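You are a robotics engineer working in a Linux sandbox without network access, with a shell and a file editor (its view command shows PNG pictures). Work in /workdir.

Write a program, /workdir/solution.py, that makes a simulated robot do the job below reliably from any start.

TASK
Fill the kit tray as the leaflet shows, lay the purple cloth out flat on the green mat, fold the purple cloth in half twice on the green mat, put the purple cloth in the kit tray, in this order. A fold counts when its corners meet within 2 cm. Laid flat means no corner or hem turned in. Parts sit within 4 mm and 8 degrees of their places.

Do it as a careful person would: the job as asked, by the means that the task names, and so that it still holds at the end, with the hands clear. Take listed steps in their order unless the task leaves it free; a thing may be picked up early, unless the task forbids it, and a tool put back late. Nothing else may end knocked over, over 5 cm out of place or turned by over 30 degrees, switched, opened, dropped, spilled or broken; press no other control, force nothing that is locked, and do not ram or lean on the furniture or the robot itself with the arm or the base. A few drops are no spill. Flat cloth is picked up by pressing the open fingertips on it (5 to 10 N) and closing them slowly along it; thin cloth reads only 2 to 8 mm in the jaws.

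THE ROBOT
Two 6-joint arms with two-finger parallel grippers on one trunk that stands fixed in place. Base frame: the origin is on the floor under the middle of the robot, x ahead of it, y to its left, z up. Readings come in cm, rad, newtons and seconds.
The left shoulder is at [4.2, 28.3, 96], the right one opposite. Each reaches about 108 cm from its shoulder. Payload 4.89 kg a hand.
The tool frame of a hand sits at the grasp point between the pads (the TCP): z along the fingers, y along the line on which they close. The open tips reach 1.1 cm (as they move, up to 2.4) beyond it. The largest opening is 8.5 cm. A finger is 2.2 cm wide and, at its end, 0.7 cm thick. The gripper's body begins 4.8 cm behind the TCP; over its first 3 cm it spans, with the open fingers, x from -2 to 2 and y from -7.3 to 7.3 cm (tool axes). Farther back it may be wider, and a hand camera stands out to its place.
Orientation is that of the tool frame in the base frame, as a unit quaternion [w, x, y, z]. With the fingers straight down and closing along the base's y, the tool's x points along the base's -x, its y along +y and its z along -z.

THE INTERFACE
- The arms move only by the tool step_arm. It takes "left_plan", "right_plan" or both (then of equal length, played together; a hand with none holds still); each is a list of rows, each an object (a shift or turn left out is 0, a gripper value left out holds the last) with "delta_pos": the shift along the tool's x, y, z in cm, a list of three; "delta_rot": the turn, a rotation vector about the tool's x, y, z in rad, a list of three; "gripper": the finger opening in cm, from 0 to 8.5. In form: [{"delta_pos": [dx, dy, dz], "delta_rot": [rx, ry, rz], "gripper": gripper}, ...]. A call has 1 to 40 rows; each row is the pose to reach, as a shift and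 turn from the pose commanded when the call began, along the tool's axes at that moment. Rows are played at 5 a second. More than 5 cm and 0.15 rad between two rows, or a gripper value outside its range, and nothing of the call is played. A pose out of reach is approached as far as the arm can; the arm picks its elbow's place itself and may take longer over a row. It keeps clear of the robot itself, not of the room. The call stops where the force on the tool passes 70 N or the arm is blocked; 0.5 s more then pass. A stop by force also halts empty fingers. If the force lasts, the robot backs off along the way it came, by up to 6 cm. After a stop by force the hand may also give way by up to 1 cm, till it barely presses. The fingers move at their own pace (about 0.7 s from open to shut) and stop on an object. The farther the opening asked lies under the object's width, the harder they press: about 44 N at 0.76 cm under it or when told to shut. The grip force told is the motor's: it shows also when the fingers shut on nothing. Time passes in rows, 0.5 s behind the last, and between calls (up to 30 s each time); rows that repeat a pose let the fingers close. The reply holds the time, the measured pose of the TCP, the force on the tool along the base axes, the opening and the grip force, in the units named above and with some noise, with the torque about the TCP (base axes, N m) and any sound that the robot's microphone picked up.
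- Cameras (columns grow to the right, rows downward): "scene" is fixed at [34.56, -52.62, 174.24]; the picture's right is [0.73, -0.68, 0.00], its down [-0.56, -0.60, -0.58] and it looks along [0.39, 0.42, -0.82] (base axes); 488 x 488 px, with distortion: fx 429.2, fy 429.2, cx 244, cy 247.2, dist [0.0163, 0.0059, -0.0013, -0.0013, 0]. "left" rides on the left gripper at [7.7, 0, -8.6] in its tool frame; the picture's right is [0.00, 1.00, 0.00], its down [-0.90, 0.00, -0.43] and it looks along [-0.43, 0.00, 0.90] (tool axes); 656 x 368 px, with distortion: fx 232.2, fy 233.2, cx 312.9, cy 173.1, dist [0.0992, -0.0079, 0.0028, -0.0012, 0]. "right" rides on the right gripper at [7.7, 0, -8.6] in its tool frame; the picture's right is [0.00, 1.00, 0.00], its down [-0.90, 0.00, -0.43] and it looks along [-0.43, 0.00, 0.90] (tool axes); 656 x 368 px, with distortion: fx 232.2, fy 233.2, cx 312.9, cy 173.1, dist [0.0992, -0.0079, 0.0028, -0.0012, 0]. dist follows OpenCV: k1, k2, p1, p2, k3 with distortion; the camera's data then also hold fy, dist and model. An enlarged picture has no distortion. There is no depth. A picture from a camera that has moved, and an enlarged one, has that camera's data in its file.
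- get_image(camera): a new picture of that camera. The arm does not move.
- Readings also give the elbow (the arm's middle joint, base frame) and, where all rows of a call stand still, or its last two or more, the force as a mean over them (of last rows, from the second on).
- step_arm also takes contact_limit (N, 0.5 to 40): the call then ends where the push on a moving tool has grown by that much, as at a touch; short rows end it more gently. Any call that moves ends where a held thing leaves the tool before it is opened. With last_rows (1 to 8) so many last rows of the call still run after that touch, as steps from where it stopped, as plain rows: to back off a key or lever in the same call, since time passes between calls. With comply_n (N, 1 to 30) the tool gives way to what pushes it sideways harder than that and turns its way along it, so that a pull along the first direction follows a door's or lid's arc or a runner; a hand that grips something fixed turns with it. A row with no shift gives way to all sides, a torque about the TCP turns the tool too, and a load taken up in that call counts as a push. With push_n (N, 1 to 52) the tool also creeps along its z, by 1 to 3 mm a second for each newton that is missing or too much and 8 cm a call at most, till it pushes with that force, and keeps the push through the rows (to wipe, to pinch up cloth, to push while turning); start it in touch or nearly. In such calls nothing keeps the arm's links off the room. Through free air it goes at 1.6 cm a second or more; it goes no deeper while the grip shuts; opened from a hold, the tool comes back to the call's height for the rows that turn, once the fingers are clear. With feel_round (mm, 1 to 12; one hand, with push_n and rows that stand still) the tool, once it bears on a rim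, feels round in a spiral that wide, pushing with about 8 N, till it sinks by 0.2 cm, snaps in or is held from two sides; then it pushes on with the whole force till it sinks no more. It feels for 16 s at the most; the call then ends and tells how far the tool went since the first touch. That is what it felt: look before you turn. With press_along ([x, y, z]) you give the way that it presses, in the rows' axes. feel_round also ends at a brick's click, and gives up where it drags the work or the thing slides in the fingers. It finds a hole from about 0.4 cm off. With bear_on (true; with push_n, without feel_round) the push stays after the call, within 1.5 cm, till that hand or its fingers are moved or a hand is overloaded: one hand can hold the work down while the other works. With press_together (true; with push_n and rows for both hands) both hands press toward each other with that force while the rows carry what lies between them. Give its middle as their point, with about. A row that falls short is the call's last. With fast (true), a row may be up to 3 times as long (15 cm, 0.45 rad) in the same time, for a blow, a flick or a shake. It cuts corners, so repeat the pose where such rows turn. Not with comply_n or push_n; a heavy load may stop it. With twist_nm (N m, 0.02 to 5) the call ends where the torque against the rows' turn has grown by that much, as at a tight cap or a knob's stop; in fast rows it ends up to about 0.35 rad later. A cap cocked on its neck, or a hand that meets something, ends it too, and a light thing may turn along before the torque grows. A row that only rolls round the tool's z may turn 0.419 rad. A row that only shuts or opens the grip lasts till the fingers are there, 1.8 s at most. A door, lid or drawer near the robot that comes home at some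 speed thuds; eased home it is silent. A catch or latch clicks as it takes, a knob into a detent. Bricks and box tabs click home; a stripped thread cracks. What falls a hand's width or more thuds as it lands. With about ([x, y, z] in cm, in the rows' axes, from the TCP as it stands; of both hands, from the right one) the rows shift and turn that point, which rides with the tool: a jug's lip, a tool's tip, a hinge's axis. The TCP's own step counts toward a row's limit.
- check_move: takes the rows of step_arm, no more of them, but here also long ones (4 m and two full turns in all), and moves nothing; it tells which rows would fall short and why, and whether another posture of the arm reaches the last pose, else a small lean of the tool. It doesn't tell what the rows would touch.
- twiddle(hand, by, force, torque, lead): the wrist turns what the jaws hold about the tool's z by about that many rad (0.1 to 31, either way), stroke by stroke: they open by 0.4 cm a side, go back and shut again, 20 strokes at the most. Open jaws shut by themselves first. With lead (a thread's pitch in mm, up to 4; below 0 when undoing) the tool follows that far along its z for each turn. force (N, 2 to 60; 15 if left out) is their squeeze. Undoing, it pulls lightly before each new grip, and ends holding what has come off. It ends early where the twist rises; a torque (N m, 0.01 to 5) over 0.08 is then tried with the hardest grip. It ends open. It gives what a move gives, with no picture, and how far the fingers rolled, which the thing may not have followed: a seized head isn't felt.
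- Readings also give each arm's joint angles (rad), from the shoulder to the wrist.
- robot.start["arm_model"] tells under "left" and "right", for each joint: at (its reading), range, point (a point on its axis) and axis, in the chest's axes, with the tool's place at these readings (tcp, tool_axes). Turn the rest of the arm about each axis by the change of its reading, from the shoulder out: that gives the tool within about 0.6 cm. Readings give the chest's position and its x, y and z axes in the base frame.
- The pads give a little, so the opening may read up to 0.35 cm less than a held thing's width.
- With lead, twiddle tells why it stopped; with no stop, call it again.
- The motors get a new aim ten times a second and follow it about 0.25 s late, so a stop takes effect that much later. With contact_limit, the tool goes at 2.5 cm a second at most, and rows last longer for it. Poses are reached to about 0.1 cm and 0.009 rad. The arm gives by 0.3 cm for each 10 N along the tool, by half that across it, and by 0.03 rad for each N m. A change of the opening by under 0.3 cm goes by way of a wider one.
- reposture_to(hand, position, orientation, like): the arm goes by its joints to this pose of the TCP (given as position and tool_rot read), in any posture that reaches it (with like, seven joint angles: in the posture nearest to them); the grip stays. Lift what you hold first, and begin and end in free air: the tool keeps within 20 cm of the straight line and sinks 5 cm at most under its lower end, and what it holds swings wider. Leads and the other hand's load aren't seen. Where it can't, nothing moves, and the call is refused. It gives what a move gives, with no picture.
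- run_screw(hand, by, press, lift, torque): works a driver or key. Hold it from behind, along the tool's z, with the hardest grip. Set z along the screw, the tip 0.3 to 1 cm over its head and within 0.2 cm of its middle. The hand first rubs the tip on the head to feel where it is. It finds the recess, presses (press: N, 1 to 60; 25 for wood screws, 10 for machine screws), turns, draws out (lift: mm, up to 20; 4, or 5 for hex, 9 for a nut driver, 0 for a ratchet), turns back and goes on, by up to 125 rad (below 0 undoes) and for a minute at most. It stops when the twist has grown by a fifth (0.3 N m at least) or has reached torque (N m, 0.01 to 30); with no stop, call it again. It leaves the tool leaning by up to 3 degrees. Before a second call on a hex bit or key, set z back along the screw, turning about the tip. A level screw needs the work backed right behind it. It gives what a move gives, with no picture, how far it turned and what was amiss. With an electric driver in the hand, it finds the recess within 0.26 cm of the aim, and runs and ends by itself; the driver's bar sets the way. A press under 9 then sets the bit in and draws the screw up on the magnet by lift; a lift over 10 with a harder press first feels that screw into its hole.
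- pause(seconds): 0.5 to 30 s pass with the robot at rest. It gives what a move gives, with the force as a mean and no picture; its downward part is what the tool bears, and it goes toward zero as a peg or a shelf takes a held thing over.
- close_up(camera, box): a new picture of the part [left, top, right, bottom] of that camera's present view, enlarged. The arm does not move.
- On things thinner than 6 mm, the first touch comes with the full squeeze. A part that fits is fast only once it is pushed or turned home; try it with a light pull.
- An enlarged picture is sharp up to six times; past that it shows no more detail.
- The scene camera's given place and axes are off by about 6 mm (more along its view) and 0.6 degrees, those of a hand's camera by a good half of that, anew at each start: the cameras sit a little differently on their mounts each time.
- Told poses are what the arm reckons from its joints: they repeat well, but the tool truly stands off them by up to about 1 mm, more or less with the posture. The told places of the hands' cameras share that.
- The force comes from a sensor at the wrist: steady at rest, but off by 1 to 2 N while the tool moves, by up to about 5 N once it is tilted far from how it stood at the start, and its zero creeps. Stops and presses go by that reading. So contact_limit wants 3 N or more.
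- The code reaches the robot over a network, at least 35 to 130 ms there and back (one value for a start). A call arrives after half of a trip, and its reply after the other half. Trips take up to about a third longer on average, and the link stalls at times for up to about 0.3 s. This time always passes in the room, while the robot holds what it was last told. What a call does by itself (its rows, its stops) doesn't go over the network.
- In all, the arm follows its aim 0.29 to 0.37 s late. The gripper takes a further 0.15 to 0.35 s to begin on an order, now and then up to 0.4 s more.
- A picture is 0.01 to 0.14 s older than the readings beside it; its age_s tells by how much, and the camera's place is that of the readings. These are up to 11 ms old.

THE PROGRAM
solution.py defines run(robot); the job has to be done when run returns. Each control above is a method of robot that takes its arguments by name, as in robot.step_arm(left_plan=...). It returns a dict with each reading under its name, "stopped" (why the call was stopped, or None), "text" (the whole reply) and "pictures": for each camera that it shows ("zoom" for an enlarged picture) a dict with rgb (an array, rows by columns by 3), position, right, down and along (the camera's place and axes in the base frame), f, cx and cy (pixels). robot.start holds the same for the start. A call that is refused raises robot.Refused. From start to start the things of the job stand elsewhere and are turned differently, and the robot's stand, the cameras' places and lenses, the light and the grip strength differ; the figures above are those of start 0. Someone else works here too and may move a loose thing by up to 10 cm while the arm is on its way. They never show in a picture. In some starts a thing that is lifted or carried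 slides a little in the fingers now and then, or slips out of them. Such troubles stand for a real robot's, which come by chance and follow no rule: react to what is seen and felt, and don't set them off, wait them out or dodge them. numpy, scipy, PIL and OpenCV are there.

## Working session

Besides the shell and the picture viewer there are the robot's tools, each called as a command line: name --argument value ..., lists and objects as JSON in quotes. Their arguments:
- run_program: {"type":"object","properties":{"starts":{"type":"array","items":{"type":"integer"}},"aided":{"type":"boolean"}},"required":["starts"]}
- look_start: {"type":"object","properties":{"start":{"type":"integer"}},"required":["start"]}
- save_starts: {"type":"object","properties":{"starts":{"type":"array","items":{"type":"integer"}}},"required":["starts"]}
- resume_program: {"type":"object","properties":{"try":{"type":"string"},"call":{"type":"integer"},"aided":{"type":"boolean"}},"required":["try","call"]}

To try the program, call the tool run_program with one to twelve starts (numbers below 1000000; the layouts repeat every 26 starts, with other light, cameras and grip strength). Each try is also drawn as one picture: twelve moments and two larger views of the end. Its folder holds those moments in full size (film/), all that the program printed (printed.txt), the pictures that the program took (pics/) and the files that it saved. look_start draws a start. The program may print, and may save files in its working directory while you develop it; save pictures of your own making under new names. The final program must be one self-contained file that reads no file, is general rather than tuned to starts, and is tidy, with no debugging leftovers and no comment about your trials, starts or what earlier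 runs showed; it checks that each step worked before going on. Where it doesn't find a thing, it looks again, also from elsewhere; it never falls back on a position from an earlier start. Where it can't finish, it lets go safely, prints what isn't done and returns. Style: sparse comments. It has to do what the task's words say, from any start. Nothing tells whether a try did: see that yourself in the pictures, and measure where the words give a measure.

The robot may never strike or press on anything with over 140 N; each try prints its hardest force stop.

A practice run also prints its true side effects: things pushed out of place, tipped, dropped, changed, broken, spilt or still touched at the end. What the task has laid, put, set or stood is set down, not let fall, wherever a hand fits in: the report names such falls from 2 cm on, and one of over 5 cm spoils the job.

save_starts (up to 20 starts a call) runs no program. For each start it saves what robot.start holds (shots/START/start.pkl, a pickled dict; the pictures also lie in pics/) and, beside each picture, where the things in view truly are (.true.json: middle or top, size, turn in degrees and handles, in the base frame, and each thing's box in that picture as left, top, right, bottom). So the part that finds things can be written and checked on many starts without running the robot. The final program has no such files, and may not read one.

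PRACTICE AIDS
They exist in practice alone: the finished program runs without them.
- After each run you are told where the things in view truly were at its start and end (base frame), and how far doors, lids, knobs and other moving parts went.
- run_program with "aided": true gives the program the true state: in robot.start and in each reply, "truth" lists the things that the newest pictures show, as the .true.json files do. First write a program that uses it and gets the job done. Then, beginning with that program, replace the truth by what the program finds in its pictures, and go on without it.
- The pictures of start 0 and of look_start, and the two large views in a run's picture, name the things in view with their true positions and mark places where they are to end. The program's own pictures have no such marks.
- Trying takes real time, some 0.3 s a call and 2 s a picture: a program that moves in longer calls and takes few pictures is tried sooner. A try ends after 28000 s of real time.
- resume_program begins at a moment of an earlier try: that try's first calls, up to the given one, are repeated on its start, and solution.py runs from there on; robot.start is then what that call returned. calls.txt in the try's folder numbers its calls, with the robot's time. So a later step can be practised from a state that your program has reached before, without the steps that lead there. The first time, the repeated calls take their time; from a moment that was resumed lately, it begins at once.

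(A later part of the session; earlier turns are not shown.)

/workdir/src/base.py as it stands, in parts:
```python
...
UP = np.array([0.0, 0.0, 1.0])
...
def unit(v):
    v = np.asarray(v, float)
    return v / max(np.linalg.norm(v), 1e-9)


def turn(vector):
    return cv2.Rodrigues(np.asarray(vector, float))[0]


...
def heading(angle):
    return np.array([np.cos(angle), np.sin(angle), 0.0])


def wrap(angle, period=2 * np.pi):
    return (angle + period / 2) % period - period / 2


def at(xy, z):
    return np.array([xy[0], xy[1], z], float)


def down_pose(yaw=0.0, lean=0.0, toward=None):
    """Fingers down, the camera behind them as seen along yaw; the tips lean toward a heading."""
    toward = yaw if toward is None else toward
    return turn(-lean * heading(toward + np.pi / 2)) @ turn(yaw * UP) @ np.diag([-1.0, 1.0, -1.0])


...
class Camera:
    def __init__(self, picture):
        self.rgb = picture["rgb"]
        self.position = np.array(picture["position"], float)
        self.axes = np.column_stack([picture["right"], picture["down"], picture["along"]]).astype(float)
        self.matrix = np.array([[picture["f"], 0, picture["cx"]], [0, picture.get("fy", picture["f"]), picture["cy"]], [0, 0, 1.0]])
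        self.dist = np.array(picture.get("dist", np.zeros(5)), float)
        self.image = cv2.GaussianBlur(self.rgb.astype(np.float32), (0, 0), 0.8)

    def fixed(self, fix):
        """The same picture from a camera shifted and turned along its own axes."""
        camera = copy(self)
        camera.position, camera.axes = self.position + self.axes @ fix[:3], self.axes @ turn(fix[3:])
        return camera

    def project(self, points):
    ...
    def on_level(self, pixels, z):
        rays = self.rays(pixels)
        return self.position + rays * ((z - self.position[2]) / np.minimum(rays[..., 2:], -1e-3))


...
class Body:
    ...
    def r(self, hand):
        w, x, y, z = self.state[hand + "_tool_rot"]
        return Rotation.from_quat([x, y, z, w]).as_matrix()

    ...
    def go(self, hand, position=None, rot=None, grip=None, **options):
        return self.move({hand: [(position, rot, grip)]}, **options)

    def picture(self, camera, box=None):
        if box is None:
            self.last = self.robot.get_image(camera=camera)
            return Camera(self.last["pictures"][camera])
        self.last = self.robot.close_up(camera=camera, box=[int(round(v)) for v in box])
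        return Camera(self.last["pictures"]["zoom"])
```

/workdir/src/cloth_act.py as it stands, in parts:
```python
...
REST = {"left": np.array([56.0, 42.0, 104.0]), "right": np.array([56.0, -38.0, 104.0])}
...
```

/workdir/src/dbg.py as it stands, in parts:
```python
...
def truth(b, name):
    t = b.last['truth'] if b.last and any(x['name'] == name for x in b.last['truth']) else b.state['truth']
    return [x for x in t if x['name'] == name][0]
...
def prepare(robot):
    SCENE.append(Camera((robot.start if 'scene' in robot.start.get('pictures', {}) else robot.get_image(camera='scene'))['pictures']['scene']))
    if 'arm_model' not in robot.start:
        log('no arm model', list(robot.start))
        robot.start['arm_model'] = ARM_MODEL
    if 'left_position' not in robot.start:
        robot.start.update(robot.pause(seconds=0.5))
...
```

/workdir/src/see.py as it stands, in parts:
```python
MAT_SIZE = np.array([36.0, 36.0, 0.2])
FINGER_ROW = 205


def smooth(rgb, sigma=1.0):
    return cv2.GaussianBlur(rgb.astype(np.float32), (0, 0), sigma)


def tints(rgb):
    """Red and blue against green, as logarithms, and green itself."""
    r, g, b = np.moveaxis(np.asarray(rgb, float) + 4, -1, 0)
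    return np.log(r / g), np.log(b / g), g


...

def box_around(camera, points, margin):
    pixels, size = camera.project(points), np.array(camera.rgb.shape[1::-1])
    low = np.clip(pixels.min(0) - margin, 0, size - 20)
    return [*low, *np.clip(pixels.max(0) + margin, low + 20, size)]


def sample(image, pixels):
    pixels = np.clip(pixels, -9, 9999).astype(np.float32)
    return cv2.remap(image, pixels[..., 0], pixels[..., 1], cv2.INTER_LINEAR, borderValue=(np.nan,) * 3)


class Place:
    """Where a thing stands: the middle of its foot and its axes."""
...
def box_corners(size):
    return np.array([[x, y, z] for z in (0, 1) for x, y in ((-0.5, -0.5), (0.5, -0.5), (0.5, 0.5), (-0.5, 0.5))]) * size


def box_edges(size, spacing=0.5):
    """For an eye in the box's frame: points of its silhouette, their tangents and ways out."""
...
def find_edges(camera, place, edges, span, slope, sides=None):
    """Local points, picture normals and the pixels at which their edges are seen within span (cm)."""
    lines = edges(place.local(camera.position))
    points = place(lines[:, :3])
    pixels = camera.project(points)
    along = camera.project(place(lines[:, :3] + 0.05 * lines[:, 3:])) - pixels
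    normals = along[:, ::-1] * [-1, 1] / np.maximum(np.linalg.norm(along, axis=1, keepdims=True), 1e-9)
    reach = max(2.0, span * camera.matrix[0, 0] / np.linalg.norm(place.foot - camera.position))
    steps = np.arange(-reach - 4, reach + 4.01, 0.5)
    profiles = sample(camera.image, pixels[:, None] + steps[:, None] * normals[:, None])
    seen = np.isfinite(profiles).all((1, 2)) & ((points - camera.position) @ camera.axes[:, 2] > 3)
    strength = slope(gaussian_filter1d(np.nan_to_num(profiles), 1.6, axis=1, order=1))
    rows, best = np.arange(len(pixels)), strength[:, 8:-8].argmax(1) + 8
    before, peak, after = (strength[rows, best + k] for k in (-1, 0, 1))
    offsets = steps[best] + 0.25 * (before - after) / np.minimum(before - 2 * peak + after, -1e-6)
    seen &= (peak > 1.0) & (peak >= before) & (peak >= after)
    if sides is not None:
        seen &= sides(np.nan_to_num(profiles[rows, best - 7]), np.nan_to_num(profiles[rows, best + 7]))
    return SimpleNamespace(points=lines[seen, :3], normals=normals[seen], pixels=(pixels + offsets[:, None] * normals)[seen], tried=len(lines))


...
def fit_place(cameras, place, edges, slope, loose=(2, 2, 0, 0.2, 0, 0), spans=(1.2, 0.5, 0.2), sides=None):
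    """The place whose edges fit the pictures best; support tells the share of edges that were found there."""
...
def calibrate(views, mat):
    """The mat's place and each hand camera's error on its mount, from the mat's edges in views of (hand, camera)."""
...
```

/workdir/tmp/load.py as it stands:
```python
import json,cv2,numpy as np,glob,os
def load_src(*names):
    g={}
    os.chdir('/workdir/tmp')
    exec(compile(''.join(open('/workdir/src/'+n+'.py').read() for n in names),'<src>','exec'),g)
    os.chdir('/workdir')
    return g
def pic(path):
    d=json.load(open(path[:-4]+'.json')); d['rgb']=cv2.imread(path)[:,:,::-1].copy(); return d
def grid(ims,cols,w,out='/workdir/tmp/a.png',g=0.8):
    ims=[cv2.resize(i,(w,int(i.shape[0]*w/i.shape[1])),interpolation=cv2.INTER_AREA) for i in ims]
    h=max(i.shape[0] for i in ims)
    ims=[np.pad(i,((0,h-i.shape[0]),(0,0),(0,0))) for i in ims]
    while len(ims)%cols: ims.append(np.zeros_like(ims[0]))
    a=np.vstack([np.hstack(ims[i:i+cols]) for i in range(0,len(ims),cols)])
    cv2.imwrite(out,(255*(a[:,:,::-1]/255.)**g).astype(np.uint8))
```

View /workdir/tmp/a.png

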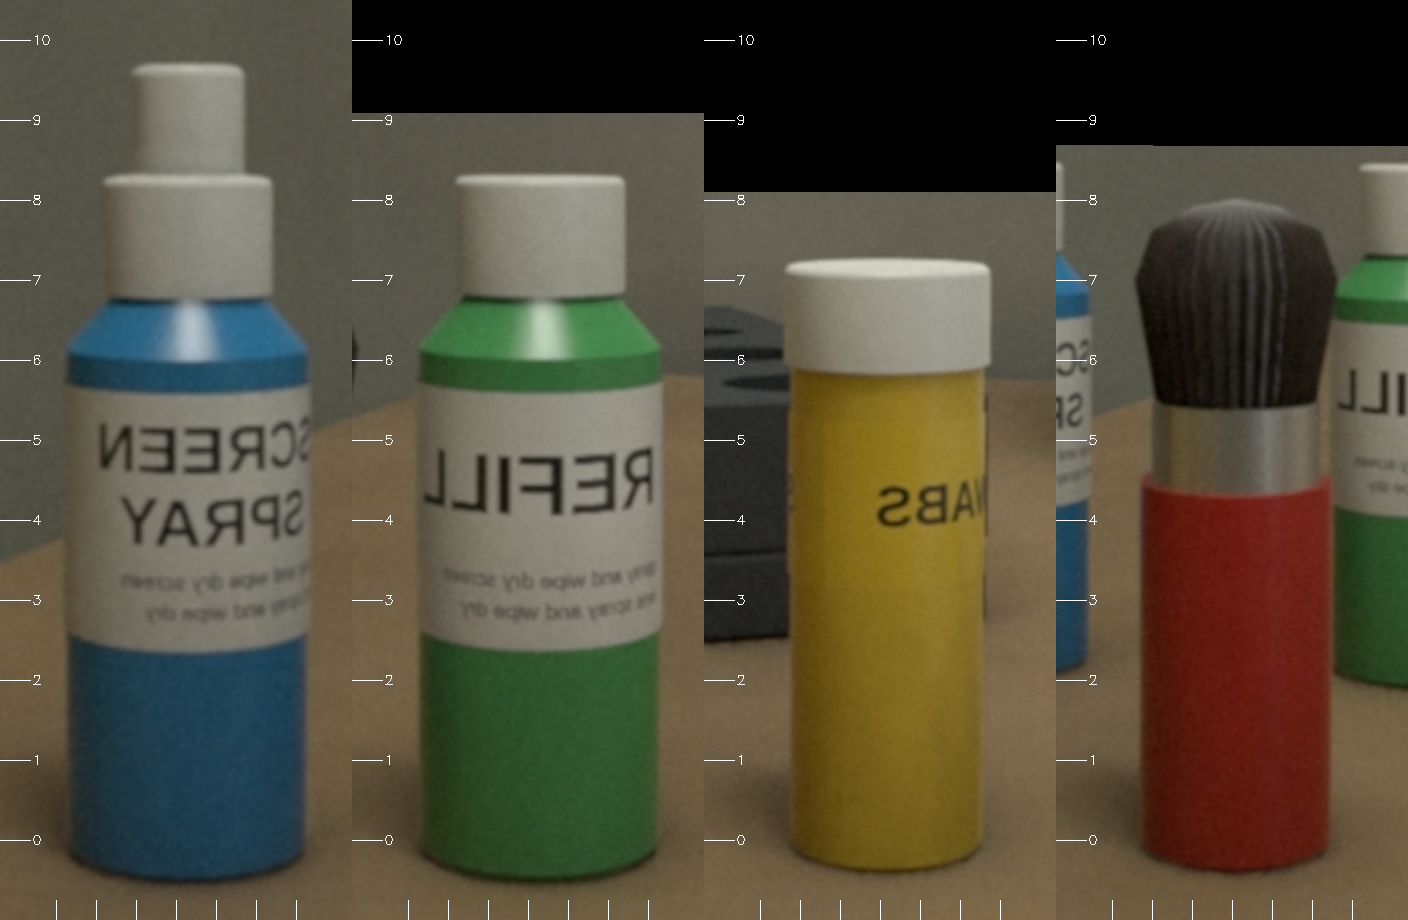

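```bash
cd /workdir
cat > src/t_leaf.py <<'EOF'

def run(robot):
    prepare(robot)
    b = Body(robot)
    mat = np.array(truth(b, 'green mat')['top'])
    tray = np.array(truth(b, 'kit tray')['centre'])
    p = np.array([mat[0] + 3, tray[1], 74 + 27]); rot = down_pose(0, 1.0)
    b.go('left', REST['left'], down_pose())
    b.go('right', p, rot, speed=24)
    robot.pause(seconds=0.5)
    b.picture('right')
    b.picture('right', [150, 0, 500, 230])
EOF
cd src; cat base.py dbg.py see.py cloth_see.py cloth_act.py t_leaf.py > ../solution.py
```

```text
(no output)
```

run_program --starts '[14,5,21]' --aided true

```text
start 14: the program ran to its end; ended at 6 s after 5 calls; force stops 0; side effects: none; picture: runs/032_start14/film.png
truly, at the start (base frame, cm): kit tray middle [78.1, -26.5, 75.8], turned -177.0 degrees; foam block middle [93.5, -48.6, 76.1], turned 177.0 degrees; blue spray bottle middle [74.2, -52.7, 78.8], turned 91.0 degrees; green refill bottle middle [82.1, -58.8, 78.1], turned 39.0 degrees; yellow swab tube middle [73.6, -58.1, 77.6], turned -42.0 degrees; red lens brush middle [104.2, -61.5, 77.9], turned 98.0 degrees; purple cloth middle [78.4, 27.0, 75.8], its own corners [[70.5, 33.7, 75.1], [75.5, 26.5, 74.1], [78.8, 13.8, 74.7], [88.0, 36.7, 74.3]], 36% lying open; green mat top [81.5, -3.5, 74.2], turned -90.0 degrees; kit tray top [77.9, -23.5, 74.5], turned -177.0 degrees
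truly, at the end (base frame, cm): kit tray middle [78.1, -26.5, 75.8], turned -177.0 degrees; foam block middle [93.5, -48.6, 76.1], turned 177.0 degrees; blue spray bottle middle [74.2, -52.7, 78.8], turned 91.0 degrees; green refill bottle middle [82.1, -58.8, 78.1], turned 39.0 degrees; yellow swab tube middle [73.6, -58.1, 77.6], turned -42.0 degrees; red lens brush middle [104.2, -61.5, 77.9], turned 98.0 degrees; purple cloth middle [78.4, 27.0, 75.8], its own corners [[70.5, 33.7, 75.1], [75.5, 26.5, 74.1], [78.8, 13.8, 74.7], [88.0, 36.7, 74.3]], 36% lying open; green mat top [81.5, -3.5, 74.2], turned -90.0 degrees; kit tray top [77.9, -23.5, 74.5], turned -177.0 degrees; leaflet middle [114.1, -19.5, 87.3], turned -101.0 degrees

start 5: the program ran to its end; ended at 7 s after 5 calls; force stops 0; side effects: none; picture: runs/032_start5/film.png
truly, at the start (base frame, cm): kit tray middle [81.2, -8.5, 75.9], turned 110.0 degrees; foam block middle [86.5, -37.7, 76.1], turned 3.0 degrees; blue spray bottle middle [92.5, -46.3, 78.8], turned 159.0 degrees; green refill bottle middle [77.7, -29.2, 78.1], turned 95.0 degrees; yellow swab tube middle [81.2, -50.4, 77.6], turned 124.0 degrees; red lens brush middle [72.6, -40.9, 77.9], turned 169.0 degrees; purple cloth middle [80.6, 42.7, 76.3], its own corners [[73.4, 48.2, 75.6], [75.3, 42.5, 74.1], [74.2, 38.2, 74.4], [89.7, 49.6, 74.1]], 23% lying open; green mat top [81.5, 11.5, 74.2], turned -90.0 degrees; kit tray top [84.0, -7.4, 74.5], turned 110.0 degrees
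truly, at the end (base frame, cm): kit tray middle [81.2, -8.5, 75.9], turned 110.0 degrees; foam block middle [86.5, -37.7, 76.1], turned 3.0 degrees; blue spray bottle middle [92.5, -46.3, 78.8], turned 159.0 degrees; green refill bottle middle [77.7, -29.2, 78.1], turned 95.0 degrees; yellow swab tube middle [81.2, -50.4, 77.6], turned 124.0 degrees; red lens brush middle [72.6, -40.9, 77.9], turned 169.0 degrees; purple cloth middle [80.6, 42.7, 76.3], its own corners [[73.4, 48.2, 75.6], [75.3, 42.5, 74.1], [74.2, 38.2, 74.4], [89.7, 49.6, 74.1]], 23% lying open; green mat top [81.5, 11.5, 74.2], turned -90.0 degrees; kit tray top [84.0, -7.4, 74.5], turned 110.0 degrees; leaflet middle [112.5, -13.5, 87.3], turned -98.0 degrees

start 21: the program ran to its end; ended at 7 s after 5 calls; force stops 0; side effects: none; picture: runs/032_start21/film.png
truly, at the start (base frame, cm): kit tray middle [81.1, -4.6, 75.9], turned 93.0 degrees; foam block middle [88.3, -26.5, 76.1], turned -15.0 degrees; blue spray bottle middle [65.6, -37.9, 78.8], turned 38.0 degrees; green refill bottle middle [93.7, -41.5, 78.1], turned 169.0 degrees; yellow swab tube middle [69.7, -48.7, 77.6], turned -112.0 degrees; red lens brush middle [88.5, -45.0, 77.9], turned -136.0 degrees; purple cloth middle [81.4, 46.7, 76.0], its own corners [[71.6, 50.9, 75.5], [77.4, 46.9, 74.1], [81.8, 34.8, 74.1], [88.6, 56.3, 74.1]], 29% lying open; green mat top [81.5, 16.5, 74.2], turned -90.0 degrees; kit tray top [84.1, -4.5, 74.5], turned 93.0 degrees
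truly, at the end (base frame, cm): kit tray middle [81.1, -4.6, 75.9], turned 93.0 degrees; foam block middle [88.3, -26.5, 76.1], turned -15.0 degrees; blue spray bottle middle [65.6, -37.9, 78.8], turned 38.0 degrees; green refill bottle middle [93.7, -41.5, 78.1], turned 169.0 degrees; yellow swab tube middle [69.7, -48.7, 77.6], turned -112.0 degrees; red lens brush middle [88.5, -45.0, 77.9], turned -136.0 degrees; purple cloth middle [81.4, 46.7, 76.0], its own corners [[71.6, 50.9, 75.5], [77.4, 46.9, 74.1], [81.8, 34.8, 74.1], [88.6, 56.3, 74.1]], 29% lying open; green mat top [81.5, 16.5, 74.2], turned -90.0 degrees; kit tray top [84.1, -4.5, 74.5], turned 93.0 degrees; leaflet middle [118.0, -14.9, 87.3], turned -82.0 degrees
```

```bash
cd /workdir; python3 - <<'EOF'
import cv2,glob,numpy as np
ims=[cv2.imread(f)[::-1,::-1] for f in sorted(glob.glob('runs/032*/pics/*zoom.png'))]
cv2.imwrite('tmp/a.png',np.hstack([(255*(i/255.)**0.8).astype(np.uint8) for i in ims]))
EOF
```

```text
(no output)
```

View /workdir/tmp/a.png

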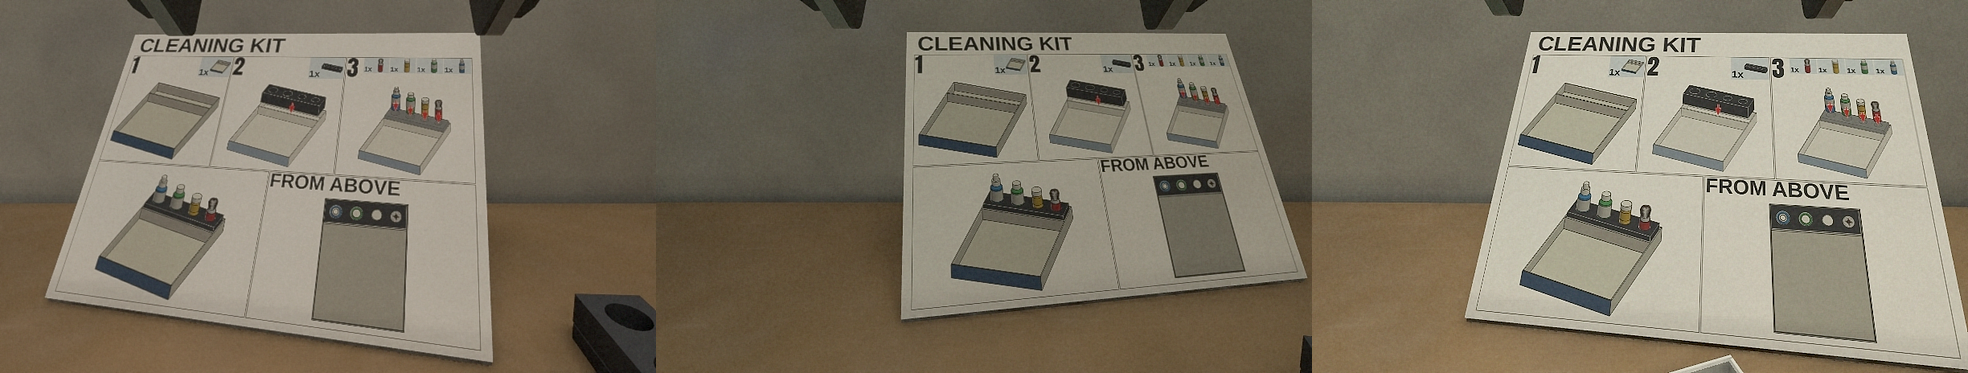

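```bash
cd /workdir; python3 - <<'EOF'
import json,glob,numpy as np
for s in range(26):
    T={t['name']+('_top' if 'top' in t else ''):t for t in json.load(open(f'shots/{s}/pics/000_scene.true.json'))['things']}
    m=T['green mat_top']['top']; t=T['kit tray']; y=np.radians(t['yaw']); c=np.array(t['centre'][:2])
    R=np.array([[np.cos(y),-np.sin(y)],[np.sin(y),np.cos(y)]]); base=np.array([6,-42])
    rad=[np.linalg.norm(c+R@[x,10.88]-base) for x in (-7.6,7.8)]
    o=f"{s:2d} mat{m[:2]} tray{t['centre'][:2]} {t['yaw']:5.0f} holes {max(rad):4.0f}"
    b=T.get('foam block')
    if b:
        d=np.array(b['centre'][:2])-base; o+=f" block {np.linalg.norm(d):4.0f} ax{(b['yaw']-np.degrees(np.arctan2(d[1],d[0]))+90)%180-90:4.0f} turn{(t['yaw']-b['yaw']+180)%360-180:5.0f}"
    o+=' parts '+' '.join('%3.0f'%np.linalg.norm(np.array(v['centre'][:2])-base) for k,v in T.items() if k.split()[0] in('blue','yellow','red') or 'refill' in k)
    print(o)
EOF
cat > src/find.py <<'EOF'


TRAY_SIZE, BLOCK_SIZE = np.array([21.6, 28.0, 3.4]), np.array([20.7, 5.4, 4.2])
SLOT, DIVIDER, COMPARTMENT = 10.88, 7.86, -3.02
PARTS = {
    "blue": SimpleNamespace(radius=1.5, body=6.0, top=(0.7, 9.7), hole=-7.6, grip=5.75, tint=lambda red, blue: (red < -0.55) & (blue > 0.15)),
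    "green": SimpleNamespace(radius=1.5, body=6.0, top=(1.05, 8.3), hole=-2.2, grip=5.75, tint=lambda red, blue: (red < -0.36) & (blue < -0.52)),
    "yellow": SimpleNamespace(radius=1.2, body=5.8, top=(1.3, 7.2), hole=3.0, grip=5.9, tint=lambda red, blue: (red > 0) & (red < 0.5) & (blue < -0.9)),
    "red": SimpleNamespace(radius=1.2, body=4.5, top=(1.2, 7.9), hole=7.82, grip=5.7, tint=lambda red, blue: red > 0.75),
}


def arc(radius, z, middle, half, x=0.0):
    angles = middle + np.linspace(-half, half, int(12 * half) + 2)
    cos, sin = np.cos(angles), np.sin(angles)
    return np.column_stack([x + radius * cos, radius * sin, z + 0 * cos, -sin, cos, 0 * cos])


def part_edges(name, hidden=(0, 0)):
    """The foot's near arc, the flanks and the lid's far arc, but for the heights that something hides."""
    part = PARTS[name]

    def edges(eye):
        toward, half = np.arctan2(eye[1], eye[0]), np.arccos(min(part.radius / np.linalg.norm(eye[:2]), 0.95))
        lines = [arc(part.radius, 0.03, toward, 0.9 * half)]
        for side in (1, -1):
            lines.append([[*(part.radius * heading(toward + side * half))[:2], z, 0, 0, side] for z in np.arange(0.3, part.body - 0.2, 0.25)])
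        if name != "red":
            lines.append(arc(part.top[0] - 0.02, part.top[1] - 0.02, toward + np.pi, 1.5))
        lines = np.vstack(lines)
        return lines[(lines[:, 2] <= hidden[0]) | (lines[:, 2] >= hidden[1])]
    return edges


def block_edges(holes=PARTS, outer=True):
    def edges(eye):
        rings = [arc(PARTS[name].radius + 0.07, BLOCK_SIZE[2], 0, 3.05, PARTS[name].hole) for name in holes]
        return np.vstack(rings + [box_edges(BLOCK_SIZE)(eye)] * outer)
    return edges


def any_step(slope):
    return np.linalg.norm(slope, axis=-1)


def brighter_out(slope):
    return 2 * slope[..., 0]


def is_dark(rgb):
    red, blue, green = tints(rgb)
    return (np.abs(red) < 0.22) & (blue > -0.21) & (blue < 0.25) & (green < 0.72 * TABLE_RGB[1])


def is_white(rgb):
    red, blue, green = tints(rgb)
    return (np.abs(red) < 0.14) & (blue > -0.24) & (blue < 0.15) & (green > 0.66 * TABLE_RGB[1])


class Map:
    """A level grid over the table, and pictures as seen on it from above."""

    def __init__(self, low, high, step=0.5):
        self.step = step
        self.points = np.stack(np.meshgrid(*[np.arange(first, last, step) for first, last in zip(low, high)], indexing="ij"), -1)

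    def seen(self, camera, z):
        points = np.concatenate([self.points, np.full(self.points.shape[:2] + (1,), z)], -1)
        pixels = camera.project(points)
        image = sample(camera.image, pixels)
        local = (points - camera.position) @ camera.axes
        free = np.isfinite(image).all(-1) & (local[..., 1] < FREE_VIEW * local[..., 2]) & (np.abs(local[..., 0]) < 1.5 * local[..., 2])
        return np.nan_to_num(image), free

    def rectangle(self, camera, size, level, matches):
        """The likeliest place of a box whose colour matches, with a score up to 1."""
        image, free = self.seen(camera, level + 0.65 * size[2])
        evidence = (free * np.where(matches(image), 1.0, -1.0)).astype(np.float32)
        span = np.arange(-np.ceil(np.linalg.norm(size[:2]) / 2 + 3), np.ceil(np.linalg.norm(size[:2]) / 2 + 3) + 0.01, self.step)
        grid, best = np.stack(np.meshgrid(span, span, indexing="ij"), -1), None
        for yaw in np.arange(0, np.pi, 0.06):
            beyond = (np.abs(grid @ turn(yaw * UP)[:2, :2]) - size[:2] / 2).max(-1)
            inner, ring = beyond < 0, (beyond > 0.5) & (beyond < 2.5)
            scores = cv2.filter2D(evidence, -1, (0.6 * inner / inner.sum() - 0.4 * ring / ring.sum()).astype(np.float32), borderType=cv2.BORDER_CONSTANT)
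            cell = np.unravel_index(scores.argmax(), scores.shape)
            if best is None or scores[cell] > best.score:
                best = Place(at(self.points[cell], level), yaw)
                best.score = scores[cell]
        return best

    def part(self, camera, name, level, besides=()):
        """The likeliest place of an upright part, scored by the area of its colour."""
        part = PARTS[name]
        image, free = self.seen(camera, level + part.body / 2)
        mask = (free & part.tint(*tints(image)[:2])).astype(np.uint8)
        for points in besides:
            hull = cv2.convexHull(((camera.on_level(camera.project(points), level + part.body / 2)[:, :2] - self.points[0, 0]) / self.step)[:, ::-1].astype(np.int32))
            cv2.fillConvexPoly(mask, hull, 0)
        count, labels = cv2.connectedComponents(cv2.dilate(mask, np.ones((int(3 / self.step),) * 2, np.uint8)))
        if count < 2:
            return None
        cells = self.points[(labels == np.bincount((labels * mask).ravel(), minlength=2)[1:].argmax() + 1) & (mask > 0)]
        way = unit(cells.mean(0) - camera.position[:2])
        along, across = cells @ way, cells @ [-way[1], way[0]]
        shrink = (camera.position[2] - level - part.body / 2) / (camera.position[2] - level)
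        near = camera.position[:2] @ way + (np.percentile(along, 1) - camera.position[:2] @ way) / shrink
        place = Place(at((near + part.radius) * way + across.mean() * np.array([-way[1], way[0]]), level))
        place.score = len(cells) * self.step ** 2
        return place


def fit_tray(cameras, place, spans=(1.5, 0.6, 0.2)):
    return fit_place(cameras, place, box_edges(TRAY_SIZE), lambda slope: -slope[..., 2], (2, 2, 0.05, 0.2, 0, 0), spans, lambda inner, outer: ~is_dark(outer))


def facing(camera, place, marks, slope, span):
    """The place or its half turn, whichever has its marks where the picture shows edges."""
    def strength(turned):
        found = find_edges(camera, turned, marks, span, slope)
        return found.strength.sum()
    return max((place, Place(place.foot, wrap(place.yaw + np.pi))), key=strength)


def divider_line(eye):
    return np.array([[x, DIVIDER + 0.12 * side, TRAY_SIZE[2], -side, 0, 0] for x in np.arange(-9, 9, 0.5) for side in (1, -1)])


def fit_block(cameras, place, holes=PARTS):
    return fit_place(cameras, place, block_edges(holes), brighter_out, (1, 1, 0.03, 0.1, 0, 0), (0.4, 0.15))


def fit_part(cameras, place, name, spans=(0.7, 0.3, 0.12)):
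    return fit_place(cameras, place, part_edges(name), any_step, (2, 2, 0, 0, 0, 0), spans)
EOF
python3 - <<'EOF'
s=open('/workdir/src/see.py').read()
s=s.replace('FINGER_ROW = 205\n','TABLE_RGB = np.array([122.0, 100.0, 70.0])\nFREE_VIEW = 0.14\n')
s=s.replace('pixels=(pixels + offsets[:, None] * normals)[seen], tried','pixels=(pixels + offsets[:, None] * normals)[seen], strength=peak[seen], tried')
s=s.replace('''def box_around(''','''def white_balance(rgb):
    """Gains that give the table its usual colour."""
    image = smooth(rgb[:rgb.shape[0] // 2], 2)
    red, blue, _ = tints(image)
    table = (red > 0.04) & (red < 0.45) & (blue < red - 0.38) & (blue > red - 0.75)
    return TABLE_RGB / np.median(image[table], 0) if table.sum() > 500 else np.ones(3)


def box_around(''')
open('/workdir/src/see.py','w').write(s)
s=open('/workdir/src/base.py').read()
s=s.replace('''    def __init__(self, picture):
        self.rgb = picture["rgb"]
''','''    def __init__(self, picture, gains=1.0):
        self.rgb = (picture["rgb"] * gains).astype(np.float32)
''').replace("cv2.GaussianBlur(self.rgb.astype(np.float32), (0, 0), 0.8)","cv2.GaussianBlur(self.rgb, (0, 0), 0.8)")
open('/workdir/src/base.py','w').write(s)
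EOF
cat > tmp/t11.py <<'EOF'
import sys,pickle,time; sys.path.insert(0,'/workdir/tmp')
from load import *
g=load_src('base','dbg','see','find','cloth_see','cloth_act'); globals().update(g)
np.set_printoptions(precision=2,suppress=True,linewidth=170)
FIX=pickle.load(open('tmp/fix.pkl','rb'))
for d in sorted(glob.glob('runs/030*')):
    T=json.load(open(d+'/things.json')); m=np.array(T['green mat_top']['top'])
    p=pic(sorted(glob.glob(d+'/pics/*.png'))[4]); gains=white_balance(p['rgb'])
    c=Camera(p,gains).fixed(FIX[d]['right']); M=Map([m[0]-20.5,m[1]-80],[m[0]+40,m[1]+20]); M2=Map([m[0]-20.5,m[1]-80],[m[0]+40,m[1]+20],0.25)
    print(d,gains)
    zs=sorted(glob.glob(d+'/pics/*zoom.png')); names=[n for n in T if n not in ('purple cloth','green mat_top','kit tray_top')]
    for n,f in zip(names,zs):
        z=Camera(pic(f),gains).fixed(FIX[d]['right']); t=T[n]; tc=np.array(t['centre'])[:2]; ty=np.radians(t['yaw']); t0=time.time()
        if 'tray' in n:
            a=M.rectangle(c,TRAY_SIZE,74.1,is_white); b=fit_tray([z],a); tray=e=facing(z,b,divider_line,lambda s:-s[...,2],0.25)
            print('  tray',round(a.score,2),a.foot[:2]-tc,b.foot[:2]-tc,round(b.support,2),np.degrees(wrap(e.yaw-ty)).round(1))
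        elif 'block' in n:
            a=M.rectangle(c,BLOCK_SIZE,74,is_dark); b=fit_place([z],a,box_edges(BLOCK_SIZE),brighter_out,spans=(1.5,0.6,0.2)); e=fit_block([z],facing(z,b,block_edges(outer=False),brighter_out,0.12))
            print('  block',round(a.score,2),a.foot[:2]-tc,e.foot[:2]-tc,round(e.support,2),np.degrees(wrap(e.yaw-ty)).round(1))
        else:
            k=n.split()[0]; a=M2.part(c,k,74,[tray(box_corners(TRAY_SIZE+[1,1,0]))])
            a2=M2.part(z,k,74,[tray(box_corners(TRAY_SIZE+[1,1,0]))]); b=fit_part([z],a2,k)
            print('  ',k,a and (round(a.score,1),a.foot[:2]-tc),round(a2.score,1),a2.foot[:2]-tc,b.foot[:2]-tc,round(b.support,2))
EOF
python3 tmp/t11.py
```

```text
 0 mat[81.5, 11.5] tray[83.1, -19.6]   -91 holes   93 block   68 ax  -4 turn  -93 parts  70  83  78  87
 1 mat[81.5, -3.5] tray[84.0, -22.9]   103 holes   70 block   71 ax  -5 turn  118 parts  64  96  83  85
 2 mat[81.5, 11.5] tray[82.8, -11.1]   114 holes   73 block   83 ax  -1 turn  -66 parts  59  79  67  66
 3 mat[81.5, 1.5] tray[78.3, -19.9]  -176 holes   81 block   79 ax  -7 turn -163 parts  80  60  60  61
 4 mat[81.5, 6.5] tray[80.1, -14.8]   177 holes   83 block   71 ax -10 turn    4 parts  89  75  84  75
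 5 mat[81.5, 11.5] tray[81.2, -8.5]   110 holes   73 block   81 ax  -0 turn  107 parts  87  73  76  67
 6 mat[81.5, 1.5] tray[81.6, -23.1]   176 holes   83 block   82 ax   4 turn  173 parts  76  67  91  64
 7 mat[81.5, 11.5] tray[84.6, -15.1]    99 holes   74 block   79 ax  13 turn  -88 parts  79  93  63  69
 8 mat[86.5, -3.5] tray[92.2, -25.0]   104 holes   78 block   83 ax  11 turn   96 parts  67  82  87  78
 9 mat[86.5, -3.5] tray[86.0, -27.0]   146 holes   80 block  103 ax -15 turn  169 parts  86  86  83  77
10 mat[81.5, 11.5] tray[80.8, -15.5]   -90 holes   92 block   89 ax -17 turn  -76 parts  60  79  69  91
11 mat[81.5, 6.5] tray[82.8, -16.5]  -127 holes   93 block   83 ax  11 turn -139 parts  76  87  81  59
12 mat[86.5, 11.5] tray[91.4, -17.0]    76 holes   84 block   64 ax -90 turn  -19 parts  72  82  92  80
13 mat[81.5, 6.5] tray[87.0, -13.3]     0 holes   97 block   74 ax  81 turn  108 parts  61  60  74  80
14 mat[81.5, -3.5] tray[78.1, -26.5]  -177 holes   80 block   88 ax   1 turn    6 parts  69  78  69 100
15 mat[81.5, 11.5] tray[85.4, -10.5]   139 holes   80 block   72 ax  20 turn  129 parts  68  63  85  92
16 mat[81.5, 11.5] tray[77.8, -11.9]  -173 holes   83 block   93 ax  70 turn  -72 parts  74  80  82  65
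17 mat[81.5, 6.5] tray[84.8, -20.5]    75 holes   77 block   72 ax  -1 turn   76 parts  67  92  73  86
18 mat[81.5, 11.5] tray[81.1, -12.2]  -115 holes   94 block   73 ax  -1 turn -117 parts  77  59  93  63
19 mat[81.5, 1.5] tray[83.8, -26.2]   173 holes   84 block   77 ax   5 turn  171 parts  80  69 102  85
20 mat[81.5, 1.5] tray[88.7, -22.4]   -67 holes   97 block   65 ax -81 turn -158 parts  79  90  83  84
21 mat[81.5, 16.5] tray[81.1, -4.6]    93 holes   78 block   84 ax -26 turn  108 parts  60  88  64  83
22 mat[81.5, 6.5] tray[85.1, -15.5]  -107 holes   97 block   87 ax -31 turn  -76 parts  62  75  71  91
23 mat[81.5, 16.5] tray[86.1, -3.1]   150 holes   85 block   74 ax  -1 turn  -39 parts  64  78  95  90
24 mat[86.5, 16.5] tray[84.5, -14.5]   -90 holes   96 block   88 ax -12 turn   95 parts  83  65  79  95
25 mat[86.5, 11.5] tray[85.3, -16.8]   177 holes   87 block   82 ax  -3 turn  177 parts  68  86  68  74
runs/030_start1 [1.07 1.08 1.08]
  tray 0.85 [ 0.  -0.1] [0.03 0.02] 0.99 0.1
  block 0.97 [ 0.6 -0.3] [0.03 0.03] 0.92 0.3
   blue None 3.6 [ 2.58 -0.07] [ 2.3  -0.26] 0.4
   green (1.4, array([ 0.53, -0.51])) 5.9 [0.18 0.05] [-0.01  0.08] 0.94
   yellow (9.3, array([ 0.41, -0.42])) 4.4 [0.36 0.01] [0.1  0.06] 0.96
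   red (8.4, array([ 0.32, -0.44])) 4.2 [0.27 0.04] [0.13 0.06] 1.0
runs/030_start14 [1.41 1.5  1.57]
  tray 0.87 [0.4 0. ] [ 0.03 -0.02] 0.99 0.2
  block 0.77 [-1.  -0.4] [ 0.03 -0.09] 0.96 0.3
   blue (1.4, array([ 0.88, -1.47])) 3.2 [ 2.73 -0.49] [ 2.28 -0.19] 0.51
   green (3.4, array([ 0.54, -0.66])) 4.2 [ 0.59 -0.16] [ 0.19 -0.06] 0.94
   yellow (6.0, array([ 0.24, -0.55])) 4.5 [ 0.28 -0.07] [ 0.1  -0.07] 0.95
   red None 5.8 [ 0.28 -0.08] [ 0.12 -0.06] 0.98
runs/030_start22 [1.01 1.07 1.17]
  tray 0.86 [-0.1  0.5] [-0.1   0.05] 0.91 0.2
  block 0.8 [-1.   0.4] [-0.08  0.05] 0.98 0.2
   blue (0.4, array([ 1.04, -1.39])) 3.2 [2.58 0.62] [1.98 0.06] 0.43
   green (3.6, array([ 0.3 , -0.63])) 4.1 [ 0.75 -0.12] [ 0.9  -0.31] 0.54
   yellow (4.6, array([ 0.18, -0.33])) 4.3 [ 0.22 -0.01] [-0.03  0.08] 0.93
   red (7.7, array([ 0.31, -0.44])) 3.6 [ 0.22 -0.02] [0.02 0.02] 1.0
runs/030_start3 [1.05 1.09 1.15]
  tray 0.87 [ 0.7 -0.1] [0.11 0.04] 0.97 -0.5
  block 0.98 [ 0.6 -0.4] [ 0.08 -0.03] 0.93 -0.1
   blue (2.2, array([ 0.92, -0.81])) 3.6 [ 2.76 -0.69] [ 2.49 -0.88] 0.42
   green (0.2, array([ 0.97, -1.96])) 3.3 [ 1.01 -0.11] [1.13 0.19] 0.53
   yellow (3.2, array([ 0.24, -0.42])) 4.2 [ 0.36 -0.06] [ 0.16 -0.01] 0.94
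   red (1.8, array([ 0.18, -1.12])) 3.2 [0.48 0.02] [ 0.2  -0.06] 0.98
runs/030_start9 [1.39 1.4  1.45]
  tray 0.81 [0. 0.] [0.05 0.03] 0.99 0.3
  block 0.31 [-22.1 -27.7] [-22.1 -27.7] 0.0 -158.2
   blue (1.9, array([ 0.56, -0.77])) 3.6 [ 2.41 -0.92] [ 2.13 -1.01] 0.44
   green (2.4, array([ 0.54, -0.57])) 4.6 [0.35 0.02] [0.09 0.09] 0.93
   yellow (5.8, array([ 0.54, -0.38])) 4.5 [0.25 0.08] [0.1  0.07] 0.94
   red (6.4, array([ 0.25, -0.6 ])) 3.8 [0.17 0.02] [ 0.04 -0.  ] 0.98
```

```bash
cd /workdir; ls; ls src src/old tmp | head -120; wc -l src/*.py
```

```text
__pycache__
pics
runs
shots
solution.py
src
start0
tmp
src:
base.py
cloth_act.py
cloth_see.py
dbg.py
find.py
old
see.py
t_explore.py
t_leaf.py
t_side.py
t_slide.py
t_unfold.py

src/old:
cloth_act_v1.py
exp1.py
exp2.py
exp3.py
exp4.py
exp4b.py
exp4lib.py
exp5.py
exp6.py
exp7.py
expc.py
expc_lib.py

tmp:
a.png
fix.pkl
load.py
log.txt
m0.png
m1.png
m2.png
mm.py
mont.py
ortho.py
sheet.py
t1.py
t10.py
t11.py
t2.py
t3.py
t4.py
t5.py
t6.py
t7.py
t8.py
t9.py
var
  255 src/base.py
  412 src/cloth_act.py
   93 src/cloth_see.py
   58 src/dbg.py
  133 src/find.py
  146 src/see.py
   33 src/t_explore.py
   12 src/t_leaf.py
   20 src/t_side.py
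   15 src/t_slide.py
   10 src/t_unfold.py
 1187 total
```

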